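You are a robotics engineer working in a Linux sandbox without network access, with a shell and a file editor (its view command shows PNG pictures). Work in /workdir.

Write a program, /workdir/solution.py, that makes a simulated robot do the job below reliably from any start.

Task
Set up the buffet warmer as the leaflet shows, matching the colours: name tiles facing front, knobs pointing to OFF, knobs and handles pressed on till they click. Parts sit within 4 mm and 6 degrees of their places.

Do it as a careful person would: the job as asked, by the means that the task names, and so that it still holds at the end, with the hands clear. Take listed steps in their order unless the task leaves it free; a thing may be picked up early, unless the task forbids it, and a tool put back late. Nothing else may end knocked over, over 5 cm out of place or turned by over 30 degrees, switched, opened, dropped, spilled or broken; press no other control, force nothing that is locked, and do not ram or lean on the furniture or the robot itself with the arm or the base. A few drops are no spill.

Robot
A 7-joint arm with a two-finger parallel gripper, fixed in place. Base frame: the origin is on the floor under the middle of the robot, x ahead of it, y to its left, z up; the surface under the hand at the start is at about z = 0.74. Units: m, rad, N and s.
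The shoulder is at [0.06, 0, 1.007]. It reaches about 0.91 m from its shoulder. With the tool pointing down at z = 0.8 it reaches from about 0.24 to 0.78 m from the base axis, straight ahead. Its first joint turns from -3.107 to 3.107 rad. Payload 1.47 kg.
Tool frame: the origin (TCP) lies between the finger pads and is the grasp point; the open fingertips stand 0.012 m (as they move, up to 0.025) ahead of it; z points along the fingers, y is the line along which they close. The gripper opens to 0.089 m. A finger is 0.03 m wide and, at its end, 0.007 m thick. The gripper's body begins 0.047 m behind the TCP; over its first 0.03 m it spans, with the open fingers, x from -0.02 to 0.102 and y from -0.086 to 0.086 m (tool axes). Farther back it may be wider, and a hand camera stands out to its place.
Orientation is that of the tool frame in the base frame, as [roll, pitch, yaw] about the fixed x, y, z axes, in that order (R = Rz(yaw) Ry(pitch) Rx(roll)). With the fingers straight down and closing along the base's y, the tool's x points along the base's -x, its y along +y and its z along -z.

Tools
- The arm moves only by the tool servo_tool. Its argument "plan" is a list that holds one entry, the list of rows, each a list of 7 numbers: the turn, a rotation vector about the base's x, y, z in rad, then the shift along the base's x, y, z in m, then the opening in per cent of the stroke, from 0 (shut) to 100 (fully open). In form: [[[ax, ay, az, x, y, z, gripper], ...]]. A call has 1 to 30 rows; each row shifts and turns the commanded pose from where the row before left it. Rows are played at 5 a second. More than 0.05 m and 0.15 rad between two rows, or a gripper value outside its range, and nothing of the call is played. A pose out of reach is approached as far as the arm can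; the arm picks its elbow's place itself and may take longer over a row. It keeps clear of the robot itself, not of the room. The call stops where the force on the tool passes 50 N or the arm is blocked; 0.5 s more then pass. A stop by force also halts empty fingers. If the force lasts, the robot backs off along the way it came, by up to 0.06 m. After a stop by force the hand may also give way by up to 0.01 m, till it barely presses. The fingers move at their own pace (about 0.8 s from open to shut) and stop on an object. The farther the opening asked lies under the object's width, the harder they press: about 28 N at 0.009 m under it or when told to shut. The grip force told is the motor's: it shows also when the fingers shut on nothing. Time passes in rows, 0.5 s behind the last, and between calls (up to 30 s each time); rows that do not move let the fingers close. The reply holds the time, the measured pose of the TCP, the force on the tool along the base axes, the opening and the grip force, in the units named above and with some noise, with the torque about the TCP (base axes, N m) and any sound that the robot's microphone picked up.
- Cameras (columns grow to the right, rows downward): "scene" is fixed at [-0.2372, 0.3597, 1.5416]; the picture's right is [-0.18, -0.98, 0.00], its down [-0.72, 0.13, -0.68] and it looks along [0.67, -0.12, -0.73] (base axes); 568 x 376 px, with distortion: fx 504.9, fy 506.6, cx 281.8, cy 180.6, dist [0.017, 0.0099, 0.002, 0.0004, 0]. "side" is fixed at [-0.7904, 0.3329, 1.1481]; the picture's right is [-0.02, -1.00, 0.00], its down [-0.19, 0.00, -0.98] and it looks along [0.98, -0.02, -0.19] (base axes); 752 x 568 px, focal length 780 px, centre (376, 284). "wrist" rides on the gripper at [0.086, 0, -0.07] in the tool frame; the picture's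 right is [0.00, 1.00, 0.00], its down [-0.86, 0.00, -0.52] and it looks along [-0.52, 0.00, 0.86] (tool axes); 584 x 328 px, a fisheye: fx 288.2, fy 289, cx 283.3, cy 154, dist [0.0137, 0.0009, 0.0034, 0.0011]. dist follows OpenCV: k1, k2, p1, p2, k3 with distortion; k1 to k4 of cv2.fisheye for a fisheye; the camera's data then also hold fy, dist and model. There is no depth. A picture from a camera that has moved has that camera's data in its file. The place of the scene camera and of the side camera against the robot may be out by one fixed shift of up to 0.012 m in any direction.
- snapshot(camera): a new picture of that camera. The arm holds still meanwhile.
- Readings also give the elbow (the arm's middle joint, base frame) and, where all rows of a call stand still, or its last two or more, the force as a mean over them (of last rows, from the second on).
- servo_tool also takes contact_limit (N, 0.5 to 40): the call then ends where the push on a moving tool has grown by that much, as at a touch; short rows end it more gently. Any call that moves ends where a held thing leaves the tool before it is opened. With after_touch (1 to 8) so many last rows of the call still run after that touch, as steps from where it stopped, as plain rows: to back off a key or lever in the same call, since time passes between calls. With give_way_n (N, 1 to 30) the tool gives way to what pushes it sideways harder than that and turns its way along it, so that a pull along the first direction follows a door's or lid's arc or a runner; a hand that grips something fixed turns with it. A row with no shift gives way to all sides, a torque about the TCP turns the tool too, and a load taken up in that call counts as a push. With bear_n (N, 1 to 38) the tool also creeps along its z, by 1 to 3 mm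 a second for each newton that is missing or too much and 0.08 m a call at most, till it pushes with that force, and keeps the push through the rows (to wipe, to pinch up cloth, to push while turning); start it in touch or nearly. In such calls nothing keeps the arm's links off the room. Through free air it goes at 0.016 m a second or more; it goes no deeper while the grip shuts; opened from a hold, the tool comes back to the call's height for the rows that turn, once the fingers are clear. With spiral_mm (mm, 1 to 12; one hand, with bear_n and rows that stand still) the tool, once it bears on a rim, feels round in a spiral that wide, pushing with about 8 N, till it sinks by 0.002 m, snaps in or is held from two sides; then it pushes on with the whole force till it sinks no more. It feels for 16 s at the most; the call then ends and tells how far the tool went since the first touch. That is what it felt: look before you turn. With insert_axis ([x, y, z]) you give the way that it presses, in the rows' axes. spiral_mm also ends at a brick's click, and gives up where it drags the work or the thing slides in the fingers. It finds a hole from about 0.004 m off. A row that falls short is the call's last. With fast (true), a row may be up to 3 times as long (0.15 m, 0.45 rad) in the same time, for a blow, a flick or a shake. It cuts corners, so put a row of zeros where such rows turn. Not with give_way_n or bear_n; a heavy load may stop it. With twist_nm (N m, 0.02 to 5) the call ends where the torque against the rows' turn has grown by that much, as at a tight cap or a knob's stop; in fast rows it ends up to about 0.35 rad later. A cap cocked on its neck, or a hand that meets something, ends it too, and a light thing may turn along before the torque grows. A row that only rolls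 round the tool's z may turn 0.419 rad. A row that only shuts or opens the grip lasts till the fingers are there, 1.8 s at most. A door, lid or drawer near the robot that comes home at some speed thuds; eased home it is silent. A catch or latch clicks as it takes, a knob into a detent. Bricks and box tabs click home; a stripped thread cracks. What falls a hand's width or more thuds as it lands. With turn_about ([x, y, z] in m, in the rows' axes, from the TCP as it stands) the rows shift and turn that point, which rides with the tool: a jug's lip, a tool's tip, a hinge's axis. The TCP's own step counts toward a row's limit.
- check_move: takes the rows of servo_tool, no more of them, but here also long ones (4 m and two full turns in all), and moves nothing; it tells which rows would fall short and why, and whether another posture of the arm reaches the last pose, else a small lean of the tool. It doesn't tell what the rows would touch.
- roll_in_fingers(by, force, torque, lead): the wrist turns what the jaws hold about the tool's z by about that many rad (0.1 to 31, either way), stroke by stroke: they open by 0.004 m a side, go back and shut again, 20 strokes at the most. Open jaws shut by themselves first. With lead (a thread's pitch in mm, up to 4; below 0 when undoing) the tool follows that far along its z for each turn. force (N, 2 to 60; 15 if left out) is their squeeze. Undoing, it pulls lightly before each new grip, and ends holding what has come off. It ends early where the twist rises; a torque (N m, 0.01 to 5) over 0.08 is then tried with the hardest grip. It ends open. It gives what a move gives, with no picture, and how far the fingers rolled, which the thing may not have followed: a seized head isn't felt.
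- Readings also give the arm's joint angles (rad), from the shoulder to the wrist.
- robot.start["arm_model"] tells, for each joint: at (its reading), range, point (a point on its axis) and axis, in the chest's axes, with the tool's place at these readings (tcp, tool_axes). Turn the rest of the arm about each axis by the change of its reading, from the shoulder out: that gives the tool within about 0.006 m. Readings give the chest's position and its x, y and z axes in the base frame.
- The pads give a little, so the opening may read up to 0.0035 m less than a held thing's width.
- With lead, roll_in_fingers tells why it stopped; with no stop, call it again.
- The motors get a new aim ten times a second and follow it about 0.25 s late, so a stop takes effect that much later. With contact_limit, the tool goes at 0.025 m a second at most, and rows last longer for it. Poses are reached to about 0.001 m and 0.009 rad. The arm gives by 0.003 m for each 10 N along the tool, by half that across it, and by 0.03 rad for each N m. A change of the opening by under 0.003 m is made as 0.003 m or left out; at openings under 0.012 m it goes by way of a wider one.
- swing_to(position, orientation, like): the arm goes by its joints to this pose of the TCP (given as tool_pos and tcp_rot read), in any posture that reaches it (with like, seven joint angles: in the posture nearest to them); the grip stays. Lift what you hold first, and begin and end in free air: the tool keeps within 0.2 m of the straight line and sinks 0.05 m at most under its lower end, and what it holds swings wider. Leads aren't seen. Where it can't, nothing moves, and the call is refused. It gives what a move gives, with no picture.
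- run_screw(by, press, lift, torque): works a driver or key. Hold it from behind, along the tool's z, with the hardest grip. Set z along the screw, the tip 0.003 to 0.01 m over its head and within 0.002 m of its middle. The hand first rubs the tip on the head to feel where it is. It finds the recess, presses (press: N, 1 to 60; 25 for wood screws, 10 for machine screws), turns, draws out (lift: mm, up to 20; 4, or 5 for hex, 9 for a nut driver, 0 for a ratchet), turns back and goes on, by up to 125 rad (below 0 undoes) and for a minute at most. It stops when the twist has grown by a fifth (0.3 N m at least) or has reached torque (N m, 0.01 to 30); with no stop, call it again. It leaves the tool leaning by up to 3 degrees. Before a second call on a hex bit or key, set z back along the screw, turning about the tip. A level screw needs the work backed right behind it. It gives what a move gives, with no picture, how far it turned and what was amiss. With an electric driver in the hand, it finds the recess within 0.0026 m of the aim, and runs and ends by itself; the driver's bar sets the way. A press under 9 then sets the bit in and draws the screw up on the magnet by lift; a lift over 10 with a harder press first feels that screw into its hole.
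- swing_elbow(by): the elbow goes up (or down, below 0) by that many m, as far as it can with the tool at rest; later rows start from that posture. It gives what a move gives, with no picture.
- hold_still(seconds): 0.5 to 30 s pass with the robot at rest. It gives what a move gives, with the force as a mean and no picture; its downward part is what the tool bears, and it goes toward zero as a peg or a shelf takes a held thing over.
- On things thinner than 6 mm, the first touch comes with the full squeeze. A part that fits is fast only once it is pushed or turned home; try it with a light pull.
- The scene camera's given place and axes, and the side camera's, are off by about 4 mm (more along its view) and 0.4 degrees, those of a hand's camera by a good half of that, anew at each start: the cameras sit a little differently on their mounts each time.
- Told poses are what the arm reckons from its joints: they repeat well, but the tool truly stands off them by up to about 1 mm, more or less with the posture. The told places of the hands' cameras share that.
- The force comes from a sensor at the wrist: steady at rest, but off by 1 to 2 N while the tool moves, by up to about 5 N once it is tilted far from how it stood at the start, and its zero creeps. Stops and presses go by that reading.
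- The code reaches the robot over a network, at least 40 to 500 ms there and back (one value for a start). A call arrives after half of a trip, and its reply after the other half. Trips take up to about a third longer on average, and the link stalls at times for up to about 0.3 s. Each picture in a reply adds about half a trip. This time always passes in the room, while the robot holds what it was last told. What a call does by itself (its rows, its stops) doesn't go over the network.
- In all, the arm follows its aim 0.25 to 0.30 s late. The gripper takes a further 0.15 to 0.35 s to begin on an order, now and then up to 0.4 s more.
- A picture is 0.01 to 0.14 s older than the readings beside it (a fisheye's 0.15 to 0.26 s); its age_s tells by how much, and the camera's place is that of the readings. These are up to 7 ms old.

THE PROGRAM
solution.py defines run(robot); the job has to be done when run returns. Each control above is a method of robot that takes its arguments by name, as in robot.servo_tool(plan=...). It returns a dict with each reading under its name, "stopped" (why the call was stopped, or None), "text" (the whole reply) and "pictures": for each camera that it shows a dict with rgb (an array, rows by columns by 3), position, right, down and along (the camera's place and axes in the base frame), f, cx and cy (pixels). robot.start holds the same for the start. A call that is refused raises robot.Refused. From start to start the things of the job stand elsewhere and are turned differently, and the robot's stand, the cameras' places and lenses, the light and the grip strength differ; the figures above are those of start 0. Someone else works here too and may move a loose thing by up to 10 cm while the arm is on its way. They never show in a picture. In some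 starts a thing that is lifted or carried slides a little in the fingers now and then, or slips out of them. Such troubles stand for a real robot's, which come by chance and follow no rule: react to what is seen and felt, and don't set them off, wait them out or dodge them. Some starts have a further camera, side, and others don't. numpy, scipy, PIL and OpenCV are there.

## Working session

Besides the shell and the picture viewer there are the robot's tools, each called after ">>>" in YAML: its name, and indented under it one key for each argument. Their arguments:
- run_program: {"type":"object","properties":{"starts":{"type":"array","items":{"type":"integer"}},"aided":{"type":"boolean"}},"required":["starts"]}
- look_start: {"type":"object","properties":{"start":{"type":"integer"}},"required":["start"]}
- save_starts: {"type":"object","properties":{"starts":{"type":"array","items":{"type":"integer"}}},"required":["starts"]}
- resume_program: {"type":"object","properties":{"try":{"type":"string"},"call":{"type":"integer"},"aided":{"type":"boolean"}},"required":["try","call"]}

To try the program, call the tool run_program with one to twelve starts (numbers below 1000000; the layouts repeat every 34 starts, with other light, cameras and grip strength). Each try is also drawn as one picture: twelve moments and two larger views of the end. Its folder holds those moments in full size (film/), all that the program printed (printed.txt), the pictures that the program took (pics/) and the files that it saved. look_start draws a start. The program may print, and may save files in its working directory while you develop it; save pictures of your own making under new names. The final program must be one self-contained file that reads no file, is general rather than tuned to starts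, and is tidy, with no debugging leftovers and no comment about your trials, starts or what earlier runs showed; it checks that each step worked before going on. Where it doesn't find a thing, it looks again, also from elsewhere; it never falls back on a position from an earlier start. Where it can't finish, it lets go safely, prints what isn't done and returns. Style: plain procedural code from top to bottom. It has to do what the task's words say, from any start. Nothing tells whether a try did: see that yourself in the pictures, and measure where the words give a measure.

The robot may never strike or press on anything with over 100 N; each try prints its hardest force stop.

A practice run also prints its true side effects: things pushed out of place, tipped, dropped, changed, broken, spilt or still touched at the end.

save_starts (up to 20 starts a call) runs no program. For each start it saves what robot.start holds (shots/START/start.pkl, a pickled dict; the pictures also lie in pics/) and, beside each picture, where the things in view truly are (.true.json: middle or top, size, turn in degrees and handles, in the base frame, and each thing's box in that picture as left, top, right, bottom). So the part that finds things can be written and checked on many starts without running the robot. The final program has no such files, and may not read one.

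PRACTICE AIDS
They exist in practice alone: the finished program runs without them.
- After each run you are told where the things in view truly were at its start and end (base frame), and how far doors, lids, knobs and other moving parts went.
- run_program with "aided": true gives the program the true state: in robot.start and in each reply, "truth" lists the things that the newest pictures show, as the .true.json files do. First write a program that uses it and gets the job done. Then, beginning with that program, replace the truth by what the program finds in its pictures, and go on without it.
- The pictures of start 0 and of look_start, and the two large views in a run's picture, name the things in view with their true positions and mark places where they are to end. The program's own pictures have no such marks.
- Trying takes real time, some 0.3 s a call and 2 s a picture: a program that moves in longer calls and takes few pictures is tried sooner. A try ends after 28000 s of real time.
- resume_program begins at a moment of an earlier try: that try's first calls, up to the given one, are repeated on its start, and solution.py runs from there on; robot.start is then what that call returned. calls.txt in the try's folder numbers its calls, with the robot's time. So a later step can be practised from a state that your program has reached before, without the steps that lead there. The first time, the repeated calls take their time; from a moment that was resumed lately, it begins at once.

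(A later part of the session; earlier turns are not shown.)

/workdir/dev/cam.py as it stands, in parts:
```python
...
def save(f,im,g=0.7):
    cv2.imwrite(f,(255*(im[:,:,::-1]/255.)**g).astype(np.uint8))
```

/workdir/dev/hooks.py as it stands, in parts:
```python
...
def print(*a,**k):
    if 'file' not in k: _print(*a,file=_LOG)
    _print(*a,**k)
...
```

```bash
cd /workdir && sed -n '1,/TAKE knob/p' runs/033_start145/log.txt | awk '/^      above/{n++; if(n%12!=1) next} {print}' | cut -c1-200 | head -130
```

```text
t55 known 20 mount [ 0.9 -2.7 -1.3] r[-0.2  0.2 -0.2]
    v11 fit handle 0.36 d [0. 1. 0.] t [0. 0. 0.] [  -5.1 -165.     0. ] r[0.  0.  7.1] [35.5 35.6 35.6 22.9 20.3 24.8 18.6]
      shows 0.38
t82 TAKE handle None cost 0.2 w18 grip z [-0.2  0.  -1. ] x [-1.   0.   0.2] at [  -5.1 -165.     0. ] r[0.  0.  7.1] [ 0.6  0.2 -0.   2.1 -0.2  0.7  1.3]
    v12 fit handle 0.41 d [-0.6 -1.6  0. ] t [ 0.   0.  -0.3] [  -5.7 -166.6    0. ] r[0.  0.  6.9] [40.9 41.  40.2 39.8 26.5 27.6 23.1]
      shows 0.43
    t98 play {} asked [0. 0. 0.] went [ 0.  -0.2  0.1] F [-0.3 -0.1  0.2] gap 18.1 |  
    v13 fit handle 0.31 d [-0.2  0.   0. ] t [-0.  -0.1  0. ] in hand
      slid [-0.2  0.   0. ]
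    v13 fit warmer 0.93 d [ 0.3 -0.1 -0. ] t [ 0.  0. -0.] [-0.  0.  0.] r[ 0.  0. -0.]
      above -0.2 at [-199.9    0.2] -90.1 F [0.  0.  0.6] off [-0.3  0.2] gap 18.1
    t123 play {'bear_n': 8, 'insert_axis': [0, 0, -1]} asked [0. 0. 0.] went [ 0.1  0.2 -0.1] F [-2.3 -1.9  7.8] gap 18.1 |  
    t125 play {'bear_n': 13, 'insert_axis': [0, 0, -1]} asked [-0.3 -0.3  0. ] went [-0.2  0.  -0.2] F [-3.1 -3.5 12.4] gap 18.1 |  
    t127 play {'bear_n': 17, 'insert_axis': [0, 0, -1]} asked [-0.5 -0.5  0. ] went [ 0.   0.1 -0.1] F [-4.6 -5.  16.2] gap 18.1 |  
    t129 play {'bear_n': 21, 'insert_axis': [0, 0, -1]} asked [-0.7 -0.7  0. ] went [-0.3 -0.4 -0.9] F [-6.  -6.1 21.2] gap 18.1 |  heard: snap
    v14 fit handle 0.45 d [ 0.2 -1.5  0. ] t [ 0.   0.  -0.6] [ 179.1 -208.3    0. ] r[  0.    0.  178.3] [45.1 44.8 44.7 39.  42.3 22.8 22.6]
      shows 0.41
t143 TAKE handle None cost 2.6 w23 grip z [ 0.3 -0.5 -0.8] x [1.  0.1 0.2] at [ 179.1 -208.3    0. ] r[  0.    0.  178.3] [ 0.4  0.9 -0.1  1.2 -0.4  1.5  1.2]
    v15 fit handle 0.38 d [-0.   0.7  0. ] t [0.  0.  0.2] [ 179.1 -207.6    0. ] r[  0.    0.  178.5] [37.8 37.7 37.8 37.4 37.7 20.5 23.5]
      shows 0.20
    t166 play {} asked [0. 0. 0.] went [0.  0.  0.1] F [-0.2  0.2  0.7] gap 23.1 |  
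    v16 fit handle 0.27 d [ 0.  -0.3 -0.3] t [ 0.6 -0.1  0.2] in hand
      slid [ 0.  -0.3 -0.3]
    v16 fit warmer 0.91 d [ 0.   0.2 -0.2] t [ 0.  0. -0.] [-0.  0.  0.] r[0. 0. 0.]
      above 9.8 at [201.6   1.3] 89.9 F [-0.1 -0.3 -0.1] off [0.1 0.3] gap 22.5
      above 9.5 at [196.8   2. ] 90.1 F [-0.6 -1.1  0.1] off [-0.6  0.7] gap 22.5
      above 10.0 at [199.7   4.4] 89.8 F [-0.2  0.2 -0.2] off [-0.4 -0.1] gap 22.1
a handle: it does not go into its seat
    v18 fit warmer 0.90 d [0.  0.2 0. ] t [0. 0. 0.] [0. 0. 0.] r[ 0.  0. -0.]
    v19 fit handle 0.27 d [0.  0.6 0.5] t [-1.1  0.  -0.3] in hand
      slid [0.  0.6 0.5]
    v19 fit warmer 0.92 d [-0.1 -0.2 -0.1] t [ 0.  0. -0.] [0. 0. 0.] r[0. 0. 0.]
      above 9.8 at [200.8   1.5] 89.9 F [-0.1 -0.5  0.1] off [-0.4  0.8] gap 21.2
    t622 play {'bear_n': 8, 'insert_axis': [0, 0, -1]} asked [0. 0. 0.] went [ 0.6  0.6 -0.2] F [-2.  -0.4  7.7] gap 18.1 |  
    t624 play {'bear_n': 13, 'insert_axis': [0, 0, -1]} asked [-0.3 -0.   0. ] went [-0.1  0.1  0. ] F [-5.5 -1.2 13.3] gap 18.1 |  
    t626 play {'bear_n': 17, 'insert_axis': [0, 0, -1]} asked [-0.8 -0.1  0. ] went [-0.1  0.2  0.1] F [-5.8 -1.6 16.5] gap 18.1 |  
    t628 play {'bear_n': 21, 'insert_axis': [0, 0, -1]} asked [-0.9 -0.2  0. ] went [ 0.1  0.  -0.2] F [-5.7 -1.7 19.9] gap 18.1 |  
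    t630 play {'bear_n': 25, 'insert_axis': [0, 0, -1]} asked [-0.8 -0.2  0. ] went [ 0.   0.  -0.2] F [-9.5 -2.6 25.4] gap 18.1 |  
    t638 play {} asked [0. 0. 0.] went [ 0.1  0.1 -0.1] F [-0.4 -0.2 -0.9] gap 0.0 |  
    t647 play {'bear_n': 10, 'insert_axis': [0, 0, -1]} asked [0. 0. 0.] went [  0.2   0.5 -25.9] F [-0.4 -0.4 -0.8] gap 0.0 |  
a handle: it does not click
    v21 fit warmer 0.90 d [ 0.  -0.1  0. ] t [ 0.  0. -0.] [-0.  0.  0.] r[0. 0. 0.]
    v22 fit handle 0.20 d [ 1.3 -0.   0. ] t [0.  0.  6.4] [201.2  -0.   75.9] r[ 0.   0.  96.4] [20.1 15.2 17.6 15.  19.5 15.8 15.6]
      shows 0.29
t661 TAKE handle None cost 2.5 w23 grip z [ 0.3 -0.5 -0.8] x [1.  0.1 0.2] at [201.2  -0.   75.9] r[ 0.   0.  96.4] [ 0.5  0.6 -0.2  1.6 -0.4  0.5 -0.4]
    v23 fit handle 0.15 d [-0.2  0.2  0. ] t [0.  0.  0.6] [201.    0.1  75.9] r[ 0.  0. 97.] [15.  13.8 14.2 15.5 13.8 15.3 12.6]
      shows 0.16
    t679 play {'contact_limit': 6} asked [ 24.6  -3.6 -37.7] went [ 22.7  -2.1 -32.5] F [-1.5 -0.4  1.5] gap 34.9 | stopped in row 2: the force on the tool changed by as much a 
a handle: the fingers did not get hold of it
t682 v24 SEARCH handle None fallen False [201.    0.1  75.9] r[ 0.  0. 97.]
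    v26 FREE handle 90 0.46 [226.4 -16.5  85.1] r[ 67.4 -72.2 -72.3]; 85 0.44 [226.3 -16.8  84.8] r[-64.  -59.3  70.7]
    v30 FREE handle 93 0.38 [226.2 -16.4  87.7] r[ 68.  -74.6 -70.3]; 90 0.38 [226.2 -16.4  88.6] r[ 69.2 -75.8 -69.4]
t723 v30 LOCATE handle None True [226.2 -16.4  85.6] r[ 67.3 -72.3 -72.3] tilt 90
    v31 fit handle 0.45 d [-0.  -0.2  0. ] t [ 0. -0. -0.] [226.2 -16.6  85.6] r[ 67.3 -72.3 -72.3] [44.6 44.7 43.6 25.7 24.4 20.2 21.3]
      shows 0.50
    STOPOVER handle 1s ('[78.   0.  85.5] r[ 69.3 -69.3 -69.3]', 'cost 2.5')
t737 TAKE handle None cost 2.5 w16 grip z [-0.3 -0.9  0. ] x [-0.9  0.3  0. ] at [226.2 -16.6  85.6] r[ 67.3 -72.3 -72.3] [ 0.2  0.7  0.1  1.3  0.2  0.8 -0.6]
    v32 fit handle 0.44 d [-0.  0.  0.] t [-0.   0.   0.2] [226.2 -16.5  85.6] r[ 67.4 -72.1 -72.1] [44.1 44.3 43.7 26.8 25.6 21.6 22. ]
      shows 0.51
    t754 play {} asked [0. 0. 0.] went [0.1 0.  0.1] F [ 0.5 -0.3 -0.7] gap 16.0 |  
    v33 fit handle 0.30 d [-0.2  0.   0. ] t [-0.   0.1 -0. ] in hand
      slid [-0.2  0.   0. ]
    v37 FREE handle 102 0.40 [78.8 -0.3 86.7] r[ 70.4 -72.  -68.1]; 86 0.36 [78.7 -0.2 91.6] r[ 75.2 -78.3 -63.4]
t807 v37 LOCATE handle None True [78.8 -0.3 85.6] r[ 68.9 -69.8 -69.8] tilt 90
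    v38 fit handle 0.44 d [0.3 0.2 0. ] t [0.  0.  0.3] [79.2 -0.2 85.6] r[ 69.1 -69.6 -69.6] [43.5 43.2 43.7 25.4 25.  19.9 22.3]
      shows 0.49
    STOPOVER handle 2s ('[78.   0.  85.5] r[ 69.3 -69.3 -69.3]', 'cost 2.1')
t822 TAKE handle None cost 2.1 w16 grip z [-0.2 -1.   0. ] x [-1.   0.2  0. ] at [79.2 -0.2 85.6] r[ 69.1 -69.6 -69.6] [ 0.4  0.6  0.   1.3  0.1  1.  -0.4]
    v39 fit handle 0.40 d [-0.5  0.1  0. ] t [0.  0.  0.1] [78.7 -0.1 85.6] r[ 69.1 -69.6 -69.6] [40.1 40.1 40.  27.4 25.9 23.4 24.4]
      shows 0.48
    t836 play {} asked [0. 0. 0.] went [-0.1  0.1  0.3] F [ 0.5  0.  -0.6] gap 16.0 |  
    v40 fit handle 0.32 d [-0.   0.  -0.1] t [0. 0. 0.] in hand
      slid [-0.   0.  -0.1]
    v44 FREE handle 97 0.38 [78.3 -0.4 88.9] r[ 73.  -74.9 -66. ]; 94 0.39 [78.2 -0.2 85.8] r[ 70.2 -71.2 -68.7]
t890 v44 LOCATE handle None True [78.3 -0.4 90.6] r[ 73.  -74.9 -66. ] tilt 96
    v45 fit handle 0.41 d [0.6 0.2 0. ] t [0.  0.  0.4] [78.9 -0.2 90.6] r[ 73.2 -74.6 -65.7] [40.7 40.5 40.3 29.8 31.2 19.4 23.5]
      shows 0.50
    STOPOVER handle 3s ('[78.   0.  85.5] r[ 69.3 -69.3 -69.3]', 'cost 1.2')
t903 TAKE handle None cost 1.2 w16 grip z [-0.2 -1.   0. ] x [-1.   0.2  0. ] at [78.9 -0.2 90.6] r[ 73.2 -74.6 -65.7] [ 0.5  0.6 -0.   1.4 -0.1  1.  -0.3]
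    v46 fit handle 0.37 d [-0.2  0.   0. ] t [-0.  0.  0.] [78.7 -0.2 90.6] r[ 73.2 -74.6 -65.7] [36.8 36.6 36.5 27.7 28.9 22.5 19.5]
      shows 0.44
    t921 play {} asked [0. 0. 0.] went [0.  0.  0.5] F [-0.1 -0.4 -0.1] gap 16.4 |  
    v47 fit handle 0.34 d [-0.  -0.  -0.1] t [ 0.  0. -0.] in hand
      slid [-0.5  0.   2.9]
    v51 FREE handle 115 0.43 [77.9 -0.3 87.3] r[ 71.3 -72.7 -67.8]; 114 0.43 [77.9 -0.2 86.7] r[ 70.7 -71.8 -68.1]
t974 v51 LOCATE handle None True [77.9 -0.3 85.6] r[ 68.9 -69.8 -69.8] tilt 90
    v52 fit handle 0.42 d [0.4 0.3 0. ] t [ 0.  -0.   0.4] [78.3  0.  85.6] r[ 69.1 -69.6 -69.6] [42.1 42.6 42.  23.1 22.6 21.  21.6]
      shows 0.49
    STOPOVER handle 2s ('[78.   0.  85.5] r[ 69.3 -69.3 -69.3]', 'cost 2.1')
t988 TAKE handle None cost 2.1 w16 grip z [-0.2 -1.   0. ] x [-1.   0.2  0. ] at [78.3  0.  85.6] r[ 69.1 -69.6 -69.6] [ 0.4  0.6  0.   1.3  0.1  1.  -0.4]
    v53 fit handle 0.39 d [-0.3 -0.1  0. ] t [ 0. -0.  0.] [78.  -0.  85.6] r[ 69.1 -69.5 -69.5] [39.3 39.4 39.3 22.1 25.3 21.1 23.8]
      shows 0.48
    t1004 play {} asked [0. 0. 0.] went [ 0.  -1.2  0.1] F [ 0.2 -0.3 -0.5] gap 16.0 |  
    v54 fit handle 0.31 d [-0.1  0.   0. ] t [ 0.   0.1 -0. ] in hand
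      slid [-0.3 -0.   1. ]
    v58 FREE handle 108 0.41 [78.1  0.7 87.3] r[ 71.7 -73.  -67.8]; 101 0.40 [78.7  0.9 85.4] r[-69.2 -69.2  68.5]
t1057 v58 LOCATE handle None True [78.1  0.7 88.1] r[ 71.7 -73.  -67.8] tilt 94
    v59 fit handle 0.42 d [0.7 0.  0. ] t [0.  0.  0.4] [78.8  0.7 88.1] r[ 72.  -72.6 -67.5] [42.4 42.2 41.9 29.  27.  22.8 24. ]
      shows 0.46
    STOPOVER handle 1s ('[78.   0.  85.5] r[ 69.3 -69.3 -69.3]', 'cost 1.7')
t1071 TAKE handle None cost 1.7 w16 grip z [-0.2 -1.   0. ] x [-1.   0.2  0. ] at [78.8  0.7 88.1] r[ 72.  -72.6 -67.5] [ 0.5  0.6  0.   1.4 -0.   1.  -0.3]
    v60 fit handle 0.41 d [-0.1  0.1  0. ] t [-0.  -0.   0.1] [78.7  0.8 88.1] r[ 72.  -72.6 -67.5] [41.1 40.7 41.4 27.2 26.3 21.9 24.9]
      shows 0.47
    t1087 play {} asked [0. 0. 0.] went [ 0.3 -0.4 -0.2] F [ 0.3 -0.1 -0.6] gap 16.4 |  
    v61 fit handle 0.36 d [ 0.2 -0.   0. ] t [-0. -0.  0.] in hand
      slid [-0. -0.  1.]
    v65 FREE handle 110 0.42 [77.9  0.1 86.8] r[ 71.2 -72.4 -67.4]; 110 0.41 [77.9 -0.1 87.7] r[ 72.  -73.6 -67. ]
t1140 v65 LOCATE handle None True [77.9  0.1 85.6] r[ 69.1 -69.6 -69.6] tilt 90
a handle: it cannot be turned upright
    v67 fit warmer 0.92 d [-0.   0.1  0. ] t [ 0.  0. -0.] [0. 0. 0.] r[ 0.  0. -0.]
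    v68 fit handle 0.41 d [0.5 0.2 0. ] t [-0.  -0.   0.5] [78.4  0.2 85.6] r[ 69.3 -69.2 -69.2] [40.8 40.6 41.2 23.6 23.1 21.9 22.2]
      shows 0.48
t1161 TAKE handle None cost 5.8 w24 grip z [ 0.2 -0.8 -0.6] x [1.  0.1 0.1] at [78.4  0.2 85.6] r[ 69.3 -69.2 -69.2] [ 0.7  1.1  0.3  0.7 -0.9  1.6 -3. ]
    v69 fit handle 0.38 d [-0.2  0.1  0. ] t [0. 0. 0.] [78.2  0.3 85.6] r[ 69.4 -69.2 -69.2] [38.1 38.2 38.2 19.4 23.5 18.2 18.1]
      shows 0.34
    t1183 play {} asked [0. 0. 0.] went [0.1 0.  0.2] F [-0.6 -0.1 -0.8] gap 23.5 |  
    v70 fit handle 0.39 d [-0.5 -0.8 -1.3] t [ 1.7 -0.1  0.3] in hand
      slid [-0.5 -0.8 -1.3]
    v70 fit warmer 0.88 d [-0.1  0.   0. ] t [0. 0. 0.] [0. 0. 0.] r[ 0.  0. -0.]
    t1215 play {'bear_n': 8, 'insert_axis': [0, 0, -1]} asked [0. 0. 0.] went [ 0.6  0.2 -0.3] F [-4.9  0.   8. ] gap 23.5 |  
    t1218 play {'bear_n': 13, 'insert_axis': [0, 0, -1]} asked [-0.6 -0.1  0. ] went [ 0.8 -1.4 -1. ] F [-4.9  0.  13. ] gap 23.1 |  heard: snap
    v71 fit knob 0.60 d [-0.  -0.1  0. ] t [0. 0. 0.] [-122.6 -182.9    0.1] r[  0.    0.  -60.5]
      shows 0.73
t1234 TAKE knob None cost 1.4 w30 grip z [ 0.  -0.3 -1. ] x [-0.   1.  -0.3] at [-122.6 -182.9    0.1] r[  0.    0.  -61.3] [0.5 0.3 0.  2.  0.2 1.  0.7]
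```

```bash
cd /workdir && cat src/b_arm.py; ls runs/033_start138 runs/033_start138/film
```

```text
# ---------------------------------------------------------------- kinematics

def load_arm(start):
    model, chest = start["arm_model"], np.array(start["chest position"])
    axes = np.array(model["tool_axes"])
    S.arm = SimpleNamespace(at=np.array(model["at"]), axes=unit(np.array(model["axis"])),
                            points=np.array(model["point"]) + chest,
                            tool=frame(model["tcp"] + chest, axes[2], axes[0]),
                            low=np.array(model["range"])[:, 0] + 0.08, high=np.array(model["range"])[:, 1] - 0.08)
    S.arm.low[3] = 0.62  # the arm is at full stretch a little below this elbow angle
    S.arm.low[4], S.arm.high[4] = -2.0, 2.0  # a flipped wrist sweeps widely when it turns back
    S.shoulder = S.arm.points[0]
    S.arm.twists = np.zeros((7, 4, 4))
    S.arm.twists[:, :3, :3] = np.cross(np.eye(3), S.arm.axes[:, None])
    S.arm.twists[:, :3, 3] = np.cross(S.arm.points, S.arm.axes)


def forward(q):
    """Tool poses, joint points and joint axes for rows of joint angles."""
    angles, twists = (q - S.arm.at)[..., None, None], S.arm.twists
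    links = np.eye(4) + np.sin(angles) * twists + (1 - np.cos(angles)) * (twists @ twists)
    for k in range(1, 7):
        links[:, k] = links[:, k - 1] @ links[:, k]
    points = (links[..., :3, :3] @ S.arm.points[..., None])[..., 0] + links[..., :3, 3]
    return links[:, 6] @ S.arm.tool, points, (links[..., :3, :3] @ S.arm.axes[..., None])[..., 0]


def inverse(goals, q, relax=0):
    """Joint angles for the goal poses, found from q on, and whether they reach them.

    For the first `relax` rounds the posture also drifts to one with the elbow up and the wrist unrolled.
    """
    q, free = np.array(q, float), np.ones((len(q), 7), bool)
    low, high = np.minimum(S.arm.low, q if relax == 0 else np.inf), np.maximum(S.arm.high, q if relax == 0 else -np.inf)
    for k in range(relax + 14):
        T, points, axes = forward(q)
        R = goals[:, :3, :3] @ T[:, :3, :3].transpose(0, 2, 1)
        sine = R[:, (2, 0, 1), (1, 2, 0)] - R[:, (1, 2, 0), (2, 0, 1)] + 1e-9
        angle = np.arctan2(np.linalg.norm(sine, axis=1), np.trace(R, axis1=1, axis2=2) - 1)
        error = np.hstack([goals[:, :3, 3] - T[:, :3, 3], 0.3 * angle[:, None] * unit(sine)])
        if k >= relax and abs(error).max() < 2e-5:
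            break
        J = np.concatenate([np.cross(axes, T[:, None, :3, 3] - points), 0.3 * axes], 2) * free[..., None]
        drift = -q * [0, 0, 0.3, 0, 0.1, 0, 0] * (k < relax)
        drift[:, 6] -= np.sign(q[:, 6]) * np.maximum(abs(q[:, 6]) - 2.4, 0) * (k < relax)
        missing = error - np.einsum("nij,ni->nj", J, drift)
        damped = J.transpose(0, 2, 1) @ J + (1e-3 if k < relax / 2 else 2e-5) * np.eye(6)
        step = drift + (J @ np.linalg.solve(damped, missing[..., None]))[..., 0]
        q += step / np.maximum(abs(step).max(1, keepdims=True) / 0.35, 1)
        free = (low <= q) & (q <= high) | (relax > 0)  # a joint at its end leaves the next round to the others
        q = np.clip(q, low, high)
    return q, np.linalg.norm(error, axis=1) < 0.0005


def strain(q):
    """How awkward postures are: elbow aside or stretched or folded, wrist rolled, joints near their ends."""
    near_end = np.maximum(0.35 - np.minimum(q - S.arm.low, S.arm.high - q), 0).sum(-1)
    return (0.5 * q[..., 2] ** 2 + 0.4 * q[..., 4] ** 2 + 0.08 * q[..., 6] ** 2 + 4 * near_end
            + 3 * np.maximum(0.25 - q[..., 5], 0) + 4 * np.maximum(-0.7 - q[..., 1], 0)
            + 4 * np.maximum(q[..., 3] - 2.7, 0))


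def postures(goals):
    """The easiest posture for each goal pose, and its strain (infinite where the pose is out of reach)."""
    goals = np.array(goals)
    offset = goals[:, :3, 3] - 0.2 * goals[:, :3, 2] - S.shoulder
    bearing = np.arctan2(offset[:, 1], offset[:, 0])
    roll = (bearing - np.arctan2(goals[:, 1, 1], goals[:, 0, 1]) + np.pi / 2) % (2 * np.pi) - np.pi
    seeds = []
    for bend, aside in ((1.0, 0), (-0.7, 0), (1.0, -0.6), (1.0, 0.6)):
        seed = np.tile([0, 0.2, aside, 1.9, 0, bend, 0], (len(goals), 1))
        seed[:, 0], seed[:, 6] = bearing - aside, roll if aside == 0 else np.where(abs(roll) > 2.4, 4 * aside, roll)
        seeds.append(seed)
    q, reached = inverse(np.tile(goals, (len(seeds), 1, 1)), np.vstack(seeds), relax=30)
    cost = np.where(reached, strain(q), np.inf).reshape(len(seeds), -1)
    best, each = cost.argmin(0), np.arange(len(goals))
    return q.reshape(len(seeds), -1, 7)[best, each], cost[best, each]


def follow(q, goal):
    """The postures along the straight way from posture q to a goal pose, or None if the arm cannot follow it."""
    start = forward(q[None])[0][0]
    step, turn = difference(start, goal)
    count = int(max(np.linalg.norm(step) / 0.025, np.linalg.norm(turn) / 0.2)) + 1
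    way = [q]
    for k in range(1, count + 1):
        after, reached = inverse(between(start, goal, k / count)[None], way[-1][None])
        if not reached[0] or abs(after[0] - way[-1]).max() > 0.6:
            return None
        way.append(after[0])
    return np.array(way)


# ---------------------------------------------------------------- clearance

def box_points(centre, half, spacing):
    """Points all over the faces of a box."""
    axes = [np.linspace(-h, h, int(np.ceil(2 * h / spacing)) + 1) for h in half]
    grid = np.stack(np.meshgrid(*axes), -1).reshape(-1, 3)
    return grid[(abs(grid) >= np.array(half) - 1e-9).any(1)] + centre


def fingertip(gap):
    """How far the fingertips stand ahead of the TCP at an opening."""
    return np.sqrt(0.055 ** 2 - (gap / 2 - 0.009) ** 2) - 0.030


def finger_boxes(gap):
    """(centre, half sizes) of the pads, finger backs, finger joints and knuckles in the tool frame."""
    tip, boxes = fingertip(gap), []
    span = np.interp(gap, (0, 0.027, 0.049, STROKE), (0.052, 0.064, 0.072, 0.086))
    back = np.interp(gap, (0, 0.027, 0.049, STROKE), (0.042, 0.048, 0.056, 0.072))
    for side in (-1, 1):
        joint = np.array([0, side * (gap / 2 + 0.011), tip - 0.05])
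        knuckle = np.array([0, side * (span - 0.008), -back])
        boxes += [((0, side * (gap / 2 + 0.0035), tip - 0.02), (0.0155, 0.0035, 0.02)),
                  ((0, side * (gap / 2 + 0.0105), tip - 0.025), (0.009, 0.0035, 0.015)),
                  (joint, (0.0155, 0.0075, 0.009)), ((joint + knuckle) / 2, (0.009, 0.011, 0.009)),
                  (knuckle, (0.009, 0.008, 0.008))]
    return boxes


@lru_cache(maxsize=64)
def hand_points(gap):
    """Points over the hand in the tool frame, and the room that each should have around it."""
    body = [((0.007, 0, -0.064), (0.027, 0.052, 0.018)), ((0, 0, -0.13), (0.036, 0.052, 0.048)),
            ((-0.043, 0, -0.099), (0.013, 0.026, 0.019)), ((0.091, 0, -0.083), (0.017, 0.014, 0.017))]
    fingers = np.vstack([box_points(centre, half, 0.011) for centre, half in finger_boxes(gap)])
    body = np.vstack([box_points(centre, half, 0.015) for centre, half in body])
    return np.vstack([fingers, body]), np.r_[np.zeros(len(fingers)), np.full(len(body), 0.002)]


def part_points(kind):
    """Points over a part, in its own frame."""
    clouds = []
    for form, centre, half in SHAPES[kind]:
        points = box_points((0, 0, 0), half, 12)
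        if form == "disc":
            points[:, :2] /= np.maximum(np.hypot(points[:, :1], points[:, 1:2]) / half[0], 1)
        clouds.append((points + centre) / 1000)
    return np.vstack(clouds)


def core_points(kind):
    return np.array([centre for _, centre, _ in SHAPES[kind]]) / 1000


def middle(part):
    points = carry(part.pose, part_points(part.kind))
    return (points.min(0) + points.max(0)) / 2


def solids(bodies):
    """Arrays that describe the solids of some bodies, each given as (pose, shapes)."""
    rows = [(where @ pose(np.array(centre) / 1000), np.array(half) / 1000, form == "disc", form == "bowl")
            for where, shapes in bodies for form, centre, half in shapes]
    poses, halves, discs, bowls = (np.array(column) for column in zip(*rows))
    return SimpleNamespace(poses=poses, halves=halves, discs=discs, bowls=bowls)


def obstacles(*but):
    things = [thing for thing in S.things if not any(thing is other for other in (S.held, *but))]
    room = solids([(thing.pose, shapes_of(thing)) for thing in things])
    room.exact = np.array([thing.kind in ("table", "warmer") for thing in things for _ in shapes_of(thing)])
    return room


def distances(points, room, among=slice(None)):
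    """Signed distances from points (columns) to solids (rows)."""
    poses, halves, discs, bowls = room.poses[among], room.halves[among], room.discs[among], room.bowls[among]
    local = (points[None] - poses[:, None, :3, 3]) @ poses[:, :3, :3]
    out = abs(local) - halves[:, None]
    out[discs, :, 0] = np.hypot(local[discs, :, 0], local[discs, :, 1]) - halves[discs, :1]
    squeezed = local[bowls, :, 2] * halves[bowls, :1] / halves[bowls, 2:]
    out[bowls, :, 0] = np.hypot(local[bowls, :, 0], squeezed) - halves[bowls, :1]
    out[discs, :, 1] = out[bowls, :, 2] = -1
    return np.linalg.norm(np.maximum(out, 0), axis=2) + np.minimum(out.max(2), 0)


def clearance(way, room, hand, trust=1):
    """The least room that hand and forearm have in the postures of a way, up to 0.05.

    The room to the table and the warmer, whose places are well known, counts `trust` times.
    """
    least = 0.05
    for T, joints in zip(*forward(np.atleast_2d(way))[:2]):
        wrist, elbow = joints[4], joints[3]
        arm = [*carry(T, np.array([(0, 0, -0.2), (0, 0, -0.25)])), *(wrist + k * (elbow - wrist) / 4 for k in range(4))]
        for points, pad in ((carry(T, hand[0]), hand[1]), (np.array(arm), [0.045, 0.045, 0.06, 0.065, 0.07, 0.07])):
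            centre = (points.max(0) + points.min(0)) / 2
            near = distances(centre[None], room)[:, 0] < np.linalg.norm(points - centre, axis=1).max() + 0.08
            if near.any():
                gaps = (distances(points, room, near) - pad).min(1)
                least = min(least, (gaps * np.where(room.exact[near], trust, 1)).min())
    return least


def hand_and_load():
    points, pad = hand_points(S.gap)
    if S.held is None:
        return points, pad
    load = carry(S.in_hand, part_points(S.held.kind))
    return np.vstack([points, load]), np.r_[pad, np.zeros(len(load))]


# ---------------------------------------------------------------- moving

def note(reply):
    """Keep the readings of a reply."""
    S.tool = pose(reply["tool_pos"], Rotation.from_euler("xyz", reply["tcp_rot"]).as_rotvec())
    S.joints, S.gap, S.force = np.array(reply["joint angles"]), reply["finger_gap"], np.array(reply["force"])
    S.clicked = S.clicked or "snap" in reply["text"]
    return reply


def play(rows, **options):
    """Play rows of (turn, shift) with the opening last asked for."""
    rows = [[float(value) for value in (*row, S.opening)] for row in rows]
    return note(S.robot.servo_tool(plan=[rows], **options))


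def glide(goal, pace=0.03, rest=0, **options):
    """Move the tool straight to a pose, at most `pace` metres a row. Returns the last reply."""
    step, turn = difference(S.tool, goal)
    count = int(max(np.linalg.norm(step) / pace, np.linalg.norm(turn) / 0.12)) + 1
    rows = [np.r_[turn, step] / count] * count + [np.zeros(6)] * rest
    for first in range(0, len(rows), 30):
        reply = play(rows[first:first + 30], **options)
        if reply["stopped"]:
            break
    return reply


def set_gap(gap):
    S.opening = 100 * min(gap / STROKE, 1)
    return play([np.zeros(6)] * 2)


def swing(q):
    """Go to a posture by the joints, in stages so short that the robot keeps to that way. Returns False if it refuses."""
    stages = np.linspace(S.joints, q, int(abs((q - S.joints) / [1.1, 1.1, 1.1, 1.1, 1.1, 1.1, 2.2]).max()) + 2)[1:]
    for stage, T in zip(stages, forward(stages)[0]):
        try:
            reply = S.robot.swing_to(position=T[:3, 3].tolist(), like=stage.tolist(),
                                     orientation=Rotation.from_matrix(T[:3, :3]).as_euler("xyz").tolist())
        except S.robot.Refused:
            return False
        arrived(note(reply))
    return True


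def clear_swing(a, b, room, hand):
    return clearance(np.linspace(a, b, int(abs(a - b).max() / 0.08) + 2), room, hand) > 0.028


def lifted(T, q, level, slants, room, hand):
    """A free pose above T at a level, drawn in toward the shoulder if need be, and the posture there, coming from q."""
    rise, least = max(level - T[2, 3], 0), min(clearance(q, room, hand) - 0.002, 0.008)
    inward = unit((S.shoulder - T[:3, 3]) * [1, 1, 0])
    for slant in slants:
        high = shifted(T, rise * (UP + slant * inward))
        way = follow(q, high)
        if way is not None and clearance(way[-1], room, hand) > 0.03 and clearance(way, room, hand) > least:
            return high, way[-1]
    return None, None


def travel(goal, q):
    """Go to a pose and posture by a way that is clear of everything: straight, or else up, across and down."""
    room, hand = obstacles(), hand_and_load()
    at_ends = min(clearance(S.joints, room, hand), clearance(q, room, hand), 0.02)
    way = follow(S.joints, goal)
    if way is not None and abs(way[-1] - q).max() < 0.35 and clearance(way, room, hand) > at_ends - 0.003:
        return arrived(glide(goal, rest=1))
    levels = TABLE_HEIGHT + np.array([0.12, 0.16, 0.20, 0.24, 0.28, 0.33, 0.38, 0.45])
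    for slants, level in product(((0, 0.3, 0.7), (0.7, 0.3, 0, -0.3)), levels):
        (start, up), (_, down) = (lifted(*end, level, slants, room, hand) for end in ((S.tool, S.joints), (goal, q)))
        if up is None or down is None or not clear_swing(up, down, room, hand):
            continue
        if start[2, 3] > S.tool[2, 3] + 0.003:
            arrived(glide(start))
        if clear_swing(S.joints, down, room, hand) and swing(down):
            return arrived(glide(goal, rest=1))
    raise NoWay("there is no clear way for the arm")


def lose(part, why):
    """Forget a part that is not where it should be, and give up the step; the search for it begins where it last was.

    A rack may have been moved as a whole, so what else is known of it is forgotten too.
    """
    with_it = ((part.kind, True), (part.kind + " rack", False)) if part.racked else ()
    S.things = [thing for thing in S.things if thing is not part and (thing.kind, thing.racked) not in with_it]
    S.held, S.lost = None, part
    raise Failed(why)


def check_grip():
    if S.held is not None:
        S.held.pose = S.tool @ S.in_hand
        S.held.fallen |= S.gap < S.grip.width / 2  # it has turned in the fingers, or left them
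        if S.gap < 0.002:
            lose(S.held, "it is not in the fingers")


def arrived(reply):
    check_grip()
    if reply["stopped"]:
        raise Failed("the arm was stopped on its way: " + reply["stopped"])

runs/033_start138:
calls.txt
film
film.png
log.txt
pics
printed.txt
solution.py
views.pkl

runs/033_start138/film:
00_0s.png
01_35s.png
02_92s.png
03_135s.png
04_201s.png
05_289s.png
06_400s.png
07_553s.png
08_760s.png
09_888s.png
10_1039s.png
11_1166s.png
```

```bash
cd /workdir && echo "--handles w23"; for f in runs/02[69]_*/log.txt runs/03[0-3]_*/log.txt; do grep -A12 "TAKE handle None cost [0-9.]* w2" $f | awk -v f=$(basename $(dirname $f)) '/TAKE/{printf "\n%s %s %s %s %s %s%s%s%s | ", f,$1,$5,$6,$7,$10,$11,$12,$13} /slid/{printf "%s ",$0} /above/{printf "a%s ",$2} /TRUE in hand/{printf "%s", $0}'; done | tr -s ' ' | grep . ; echo "--handle costs"; grep -h "TAKE handle" runs/033_*/log.txt runs/029_*/log.txt | awk '{printf "%s/%s ",$6,$7}'; echo; echo "--lids"; for f in runs/02[69]_*/log.txt runs/03[0-3]_*/log.txt; do grep -A11 "TAKE lid" $f | awk -v f=$(basename $(dirname $f)) '/TAKE lid/{on=1} /slid/{s=$0} /above/&&on{on=0; if($2>1.5) print f, "above",$2, s; else n++} END{}' ; done | tr -s ' '; echo "--refused"; grep -c "swing refused" runs/02[69]_*/log.txt runs/03[0-3]_*/log.txt | grep -v ":0"; sed -n '/TAKE spoon green/,$p' runs/033_start162/log.txt | grep -v "swing refused" | cut -c1-200 | head; grep "swing refused" runs/033_start162/log.txt | tail -3 | cut -c1-200; grep "swing refused" runs/033_start162/log.txt | awk -F']' '{print $1}' | uniq -c
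```

```text
--handles w23
026_start43 t153 cost 2.6 w23 [0.3-0.5-0.8] | slid [-0.3 -0.5 -0.7] a-0.1 
026_start43 t225 cost 1.4 w30 [0.-0.3-1. | 
026_start44 t186 cost 2.7 w23 [0.3-0.5-0.8] | slid [-0.1 -0.9 0.6] a-0.1 
026_start45 t136 cost 3.2 w24 [0.-0.8-0.6] | slid [0.3 1.1 0.3] a10.2 a10.6 a10.4 a7.9 a0.9 
026_start50 t141 cost 3.1 w24 [0.-0.8-0.6] | slid [-0.5 1.3 -0.5] a8.3 a-0.2 
029_start105 t145 cost 3.2 w24 [0.-0.8-0.6] | slid [-0.1 0.9 0.3] a-0.3 
029_start108 t145 cost 3.4 w24 [-0.2-0.8-0.6]x | slid [-0. 0.2 -0.5] a9.5 a9.6 a9.5 a9.2 a9.4 a9.5 
029_start114 t138 cost 3.4 w24 [-0.-0.8-0.6]x | slid [ 0.3 -0.2 1.7] a1.2 
029_start119 t169 cost 2.9 w23 [0.3-0.5-0.8] | slid [-0.3 -0.8 0.6] a-0.1 
029_start121 t145 cost 3.2 w24 [0.-0.8-0.6] | slid [0.6 1.1 0.4] a-0.3 
029_start124 t227 cost 3.8 w24 [0.-0.8-0.6] | slid [ 0.1 0.1 -0. ] a1.5 
030_start28 t325 cost 3.8 w24 [-0.-0.8-0.6]x | slid [ 0.1 -0.1 -0.1] a8.8 a0.7 
032_start108 t136 cost 3.9 w24 [-0.2-0.8-0.6]x | slid [-0.4 1.1 0.1] a9.0 a9.1 a8.1 a8.9 a5.1 a-0.8 
032_start33 t252 cost 3.2 w24 [0.-0.8-0.6] | slid [-0.2 1.3 -0.2] a0.4 
033_start145 t143 cost 2.6 w23 [0.3-0.5-0.8] | slid [ 0. -0.3 -0.3] a9.3 a9.6 a9.7 a9.5 a9.5 a9.5 
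033_start145 t661 cost 2.5 w23 [0.3-0.5-0.8] | 
033_start145 t737 cost 2.5 w16 [-0.3-0.90.] | 
033_start145 t1161 cost 5.8 w24 [0.2-0.8-0.6] | slid [-0.5 -0.8 -1.3] a1.0 
033_start145 t1234 cost 1.4 w30 [0.-0.3-1. | 
033_start146 t146 cost 2.7 w23 [0.3-0.5-0.8] | slid [ 0.1 -0.1 -0.2] a0.4 
--handle costs
0.2/w18 0.8/w18 0.1/w18 2.9/w18 0.1/w18 0.5/w18 0.2/w18 2.6/w23 2.5/w23 2.5/w16 2.1/w16 1.2/w16 2.1/w16 1.7/w16 5.8/w24 0.2/w18 2.7/w23 0.2/w18 1.3/w18 0.1/w18 0.4/w18 0.2/w18 0.5/w18 0.4/w18 1.3/w18 0.3/w18 2.3/w18 0.1/w18 0.3/w18 1.8/w18 0.5/w18 1.7/w18 1.7/w18 0.2/w18 0.8/w18 2.1/w16 3.2/w24 0.6/w18 2.3/w16 3.4/w24 1.7/w18 0.1/w18 0.7/w18 2.1/w16 3.4/w24 1.2/w18 0.2/w18 1.4/w18 0.1/w18 0.5/w18 0.9/w18 2.9/w23 2.6/w16 3.2/w24 0.3/w18 0.2/w18 0.9/w18 2.1/w16 2.1/w16 2.1/w16 3.8/w24 2.5/w18 0.3/w18 0.9/w18 
--lids
029_start108 above 41.5 slid [ 0.5 -0. 0.2]
029_start108 above 14.1 slid [-4.5 0. 4.1]
029_start121 above 4.8 slid [-0.5 0. 0.2]
029_start121 above 3.6 slid [-0. 0. 1.]
030_start25 above 7.0 slid [-0.2 -0. 8.9]
030_start29 above 4.0 slid [-0.8 0. -0.1]
033_start138 above 5.6 slid [-0.1 -0. -0.1]
033_start145 above 3.4 slid [-0.2 0. 1. ]
033_start146 above 2.3 slid [-0.5 0. -0.3]
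033_start157 above 4.5 slid [-0.2 0. -0.1]
--refused
runs/032_start26/log.txt:16
runs/032_start58/log.txt:16
runs/033_start162/log.txt:408
t1031 TAKE spoon green cost 4.7 w34 grip z [-0.   0.8 -0.6] x [-0.   0.6  0.8] at [  31.3 -272.    12.1] r[ 0.   0.  -7.2] [ 0.3 -0.2 -0.   3.  -0.7 -0.6  0.3]
    v75 fit spoon 0.85 d [ 0.2 -0.2  0. ] t [0.  0.  0.4] [  31.5 -272.2   12.1] r[ 0.   0.  -6.9]
      shows 0.95
    t1049 play {} asked [0. 0. 0.] went [ 0.5 -0.3  0.2] F [ 0.2  0.3 -0.4] gap 33.5 |  
the green spoon: there is no clear way for the arm
    swing ended in [ 0.6  0.   0.4  2.5  0.5 -0.3 -0.4] wanted [ 1.   0.  -0.   2.5  0.5 -0.3 -0.4]
    v77 fit warmer 0.66 d [ 0.5 -0.3  0. ] t [0.  0.  0.1] [0. 0. 0.] r[ 0.  0. -0.]
    v78 fit spoon 0.51 d [-0.5  0.  -0.6] t [ 0.  -0.4 -0. ] in hand
      slid [-0.5  0.  -0.6]
    v78 fit warmer 0.69 d [ 0.1  0.7 -0. ] t [ 0.  0. -0.] [0. 0. 0.] r[0. 0. 0.]
    swing refused [ 0.   0.1  0.4  1.6 -1.6 -0.5  1.4] [ 0.5  0.4  0.2  1.2 -0.8  0.5  0.8] [ 696.5  396.  1325. ] it found no way there; nothing moved
    swing refused [ 0.   0.1  0.4  1.6 -1.6 -0.5  1.4] [ 0.5  0.4  0.2  1.2 -0.8  0.5  0.8] [ 696.5  396.  1325. ] it found no way there; nothing moved
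    swing refused [ 0.   0.1  0.4  1.6 -1.6 -0.5  1.4] [ 0.5  0.3  0.2  1.2 -0.8  0.6  0.8] [ 683.6  379.9 1354.1] it found no way there; nothing moved
      1     swing refused [ 0.3 -0.2 -0.1  2.3 -2.1 -0.4  1.8
      1     swing refused [ 0.1 -0.2  0.1  2.2 -2.3 -0.5  2.1
      1     swing refused [ 0.  -0.2  0.2  2.  -2.5 -0.7  2.3
      1     swing refused [-0.1 -0.2  0.4  1.7 -2.6 -0.8  2.5
    404     swing refused [ 0.   0.1  0.4  1.6 -1.6 -0.5  1.4
```

```bash
cd /workdir && python - <<'EOF'
from PIL import Image
import glob
ims=[]
for s in [138,140,144,145,146,149,154,157,162,164,167,168]:
    im=Image.open(f'runs/033_start{s}/film.png'); 
    if not ims: print(im.size, Image.open(sorted(glob.glob(f'runs/033_start{s}/film/*'))[-1]).size)
    ims.append(im)
ims[3].save('view/b.png')
EOF
```

```text
(1280, 1000) (640, 400)
```

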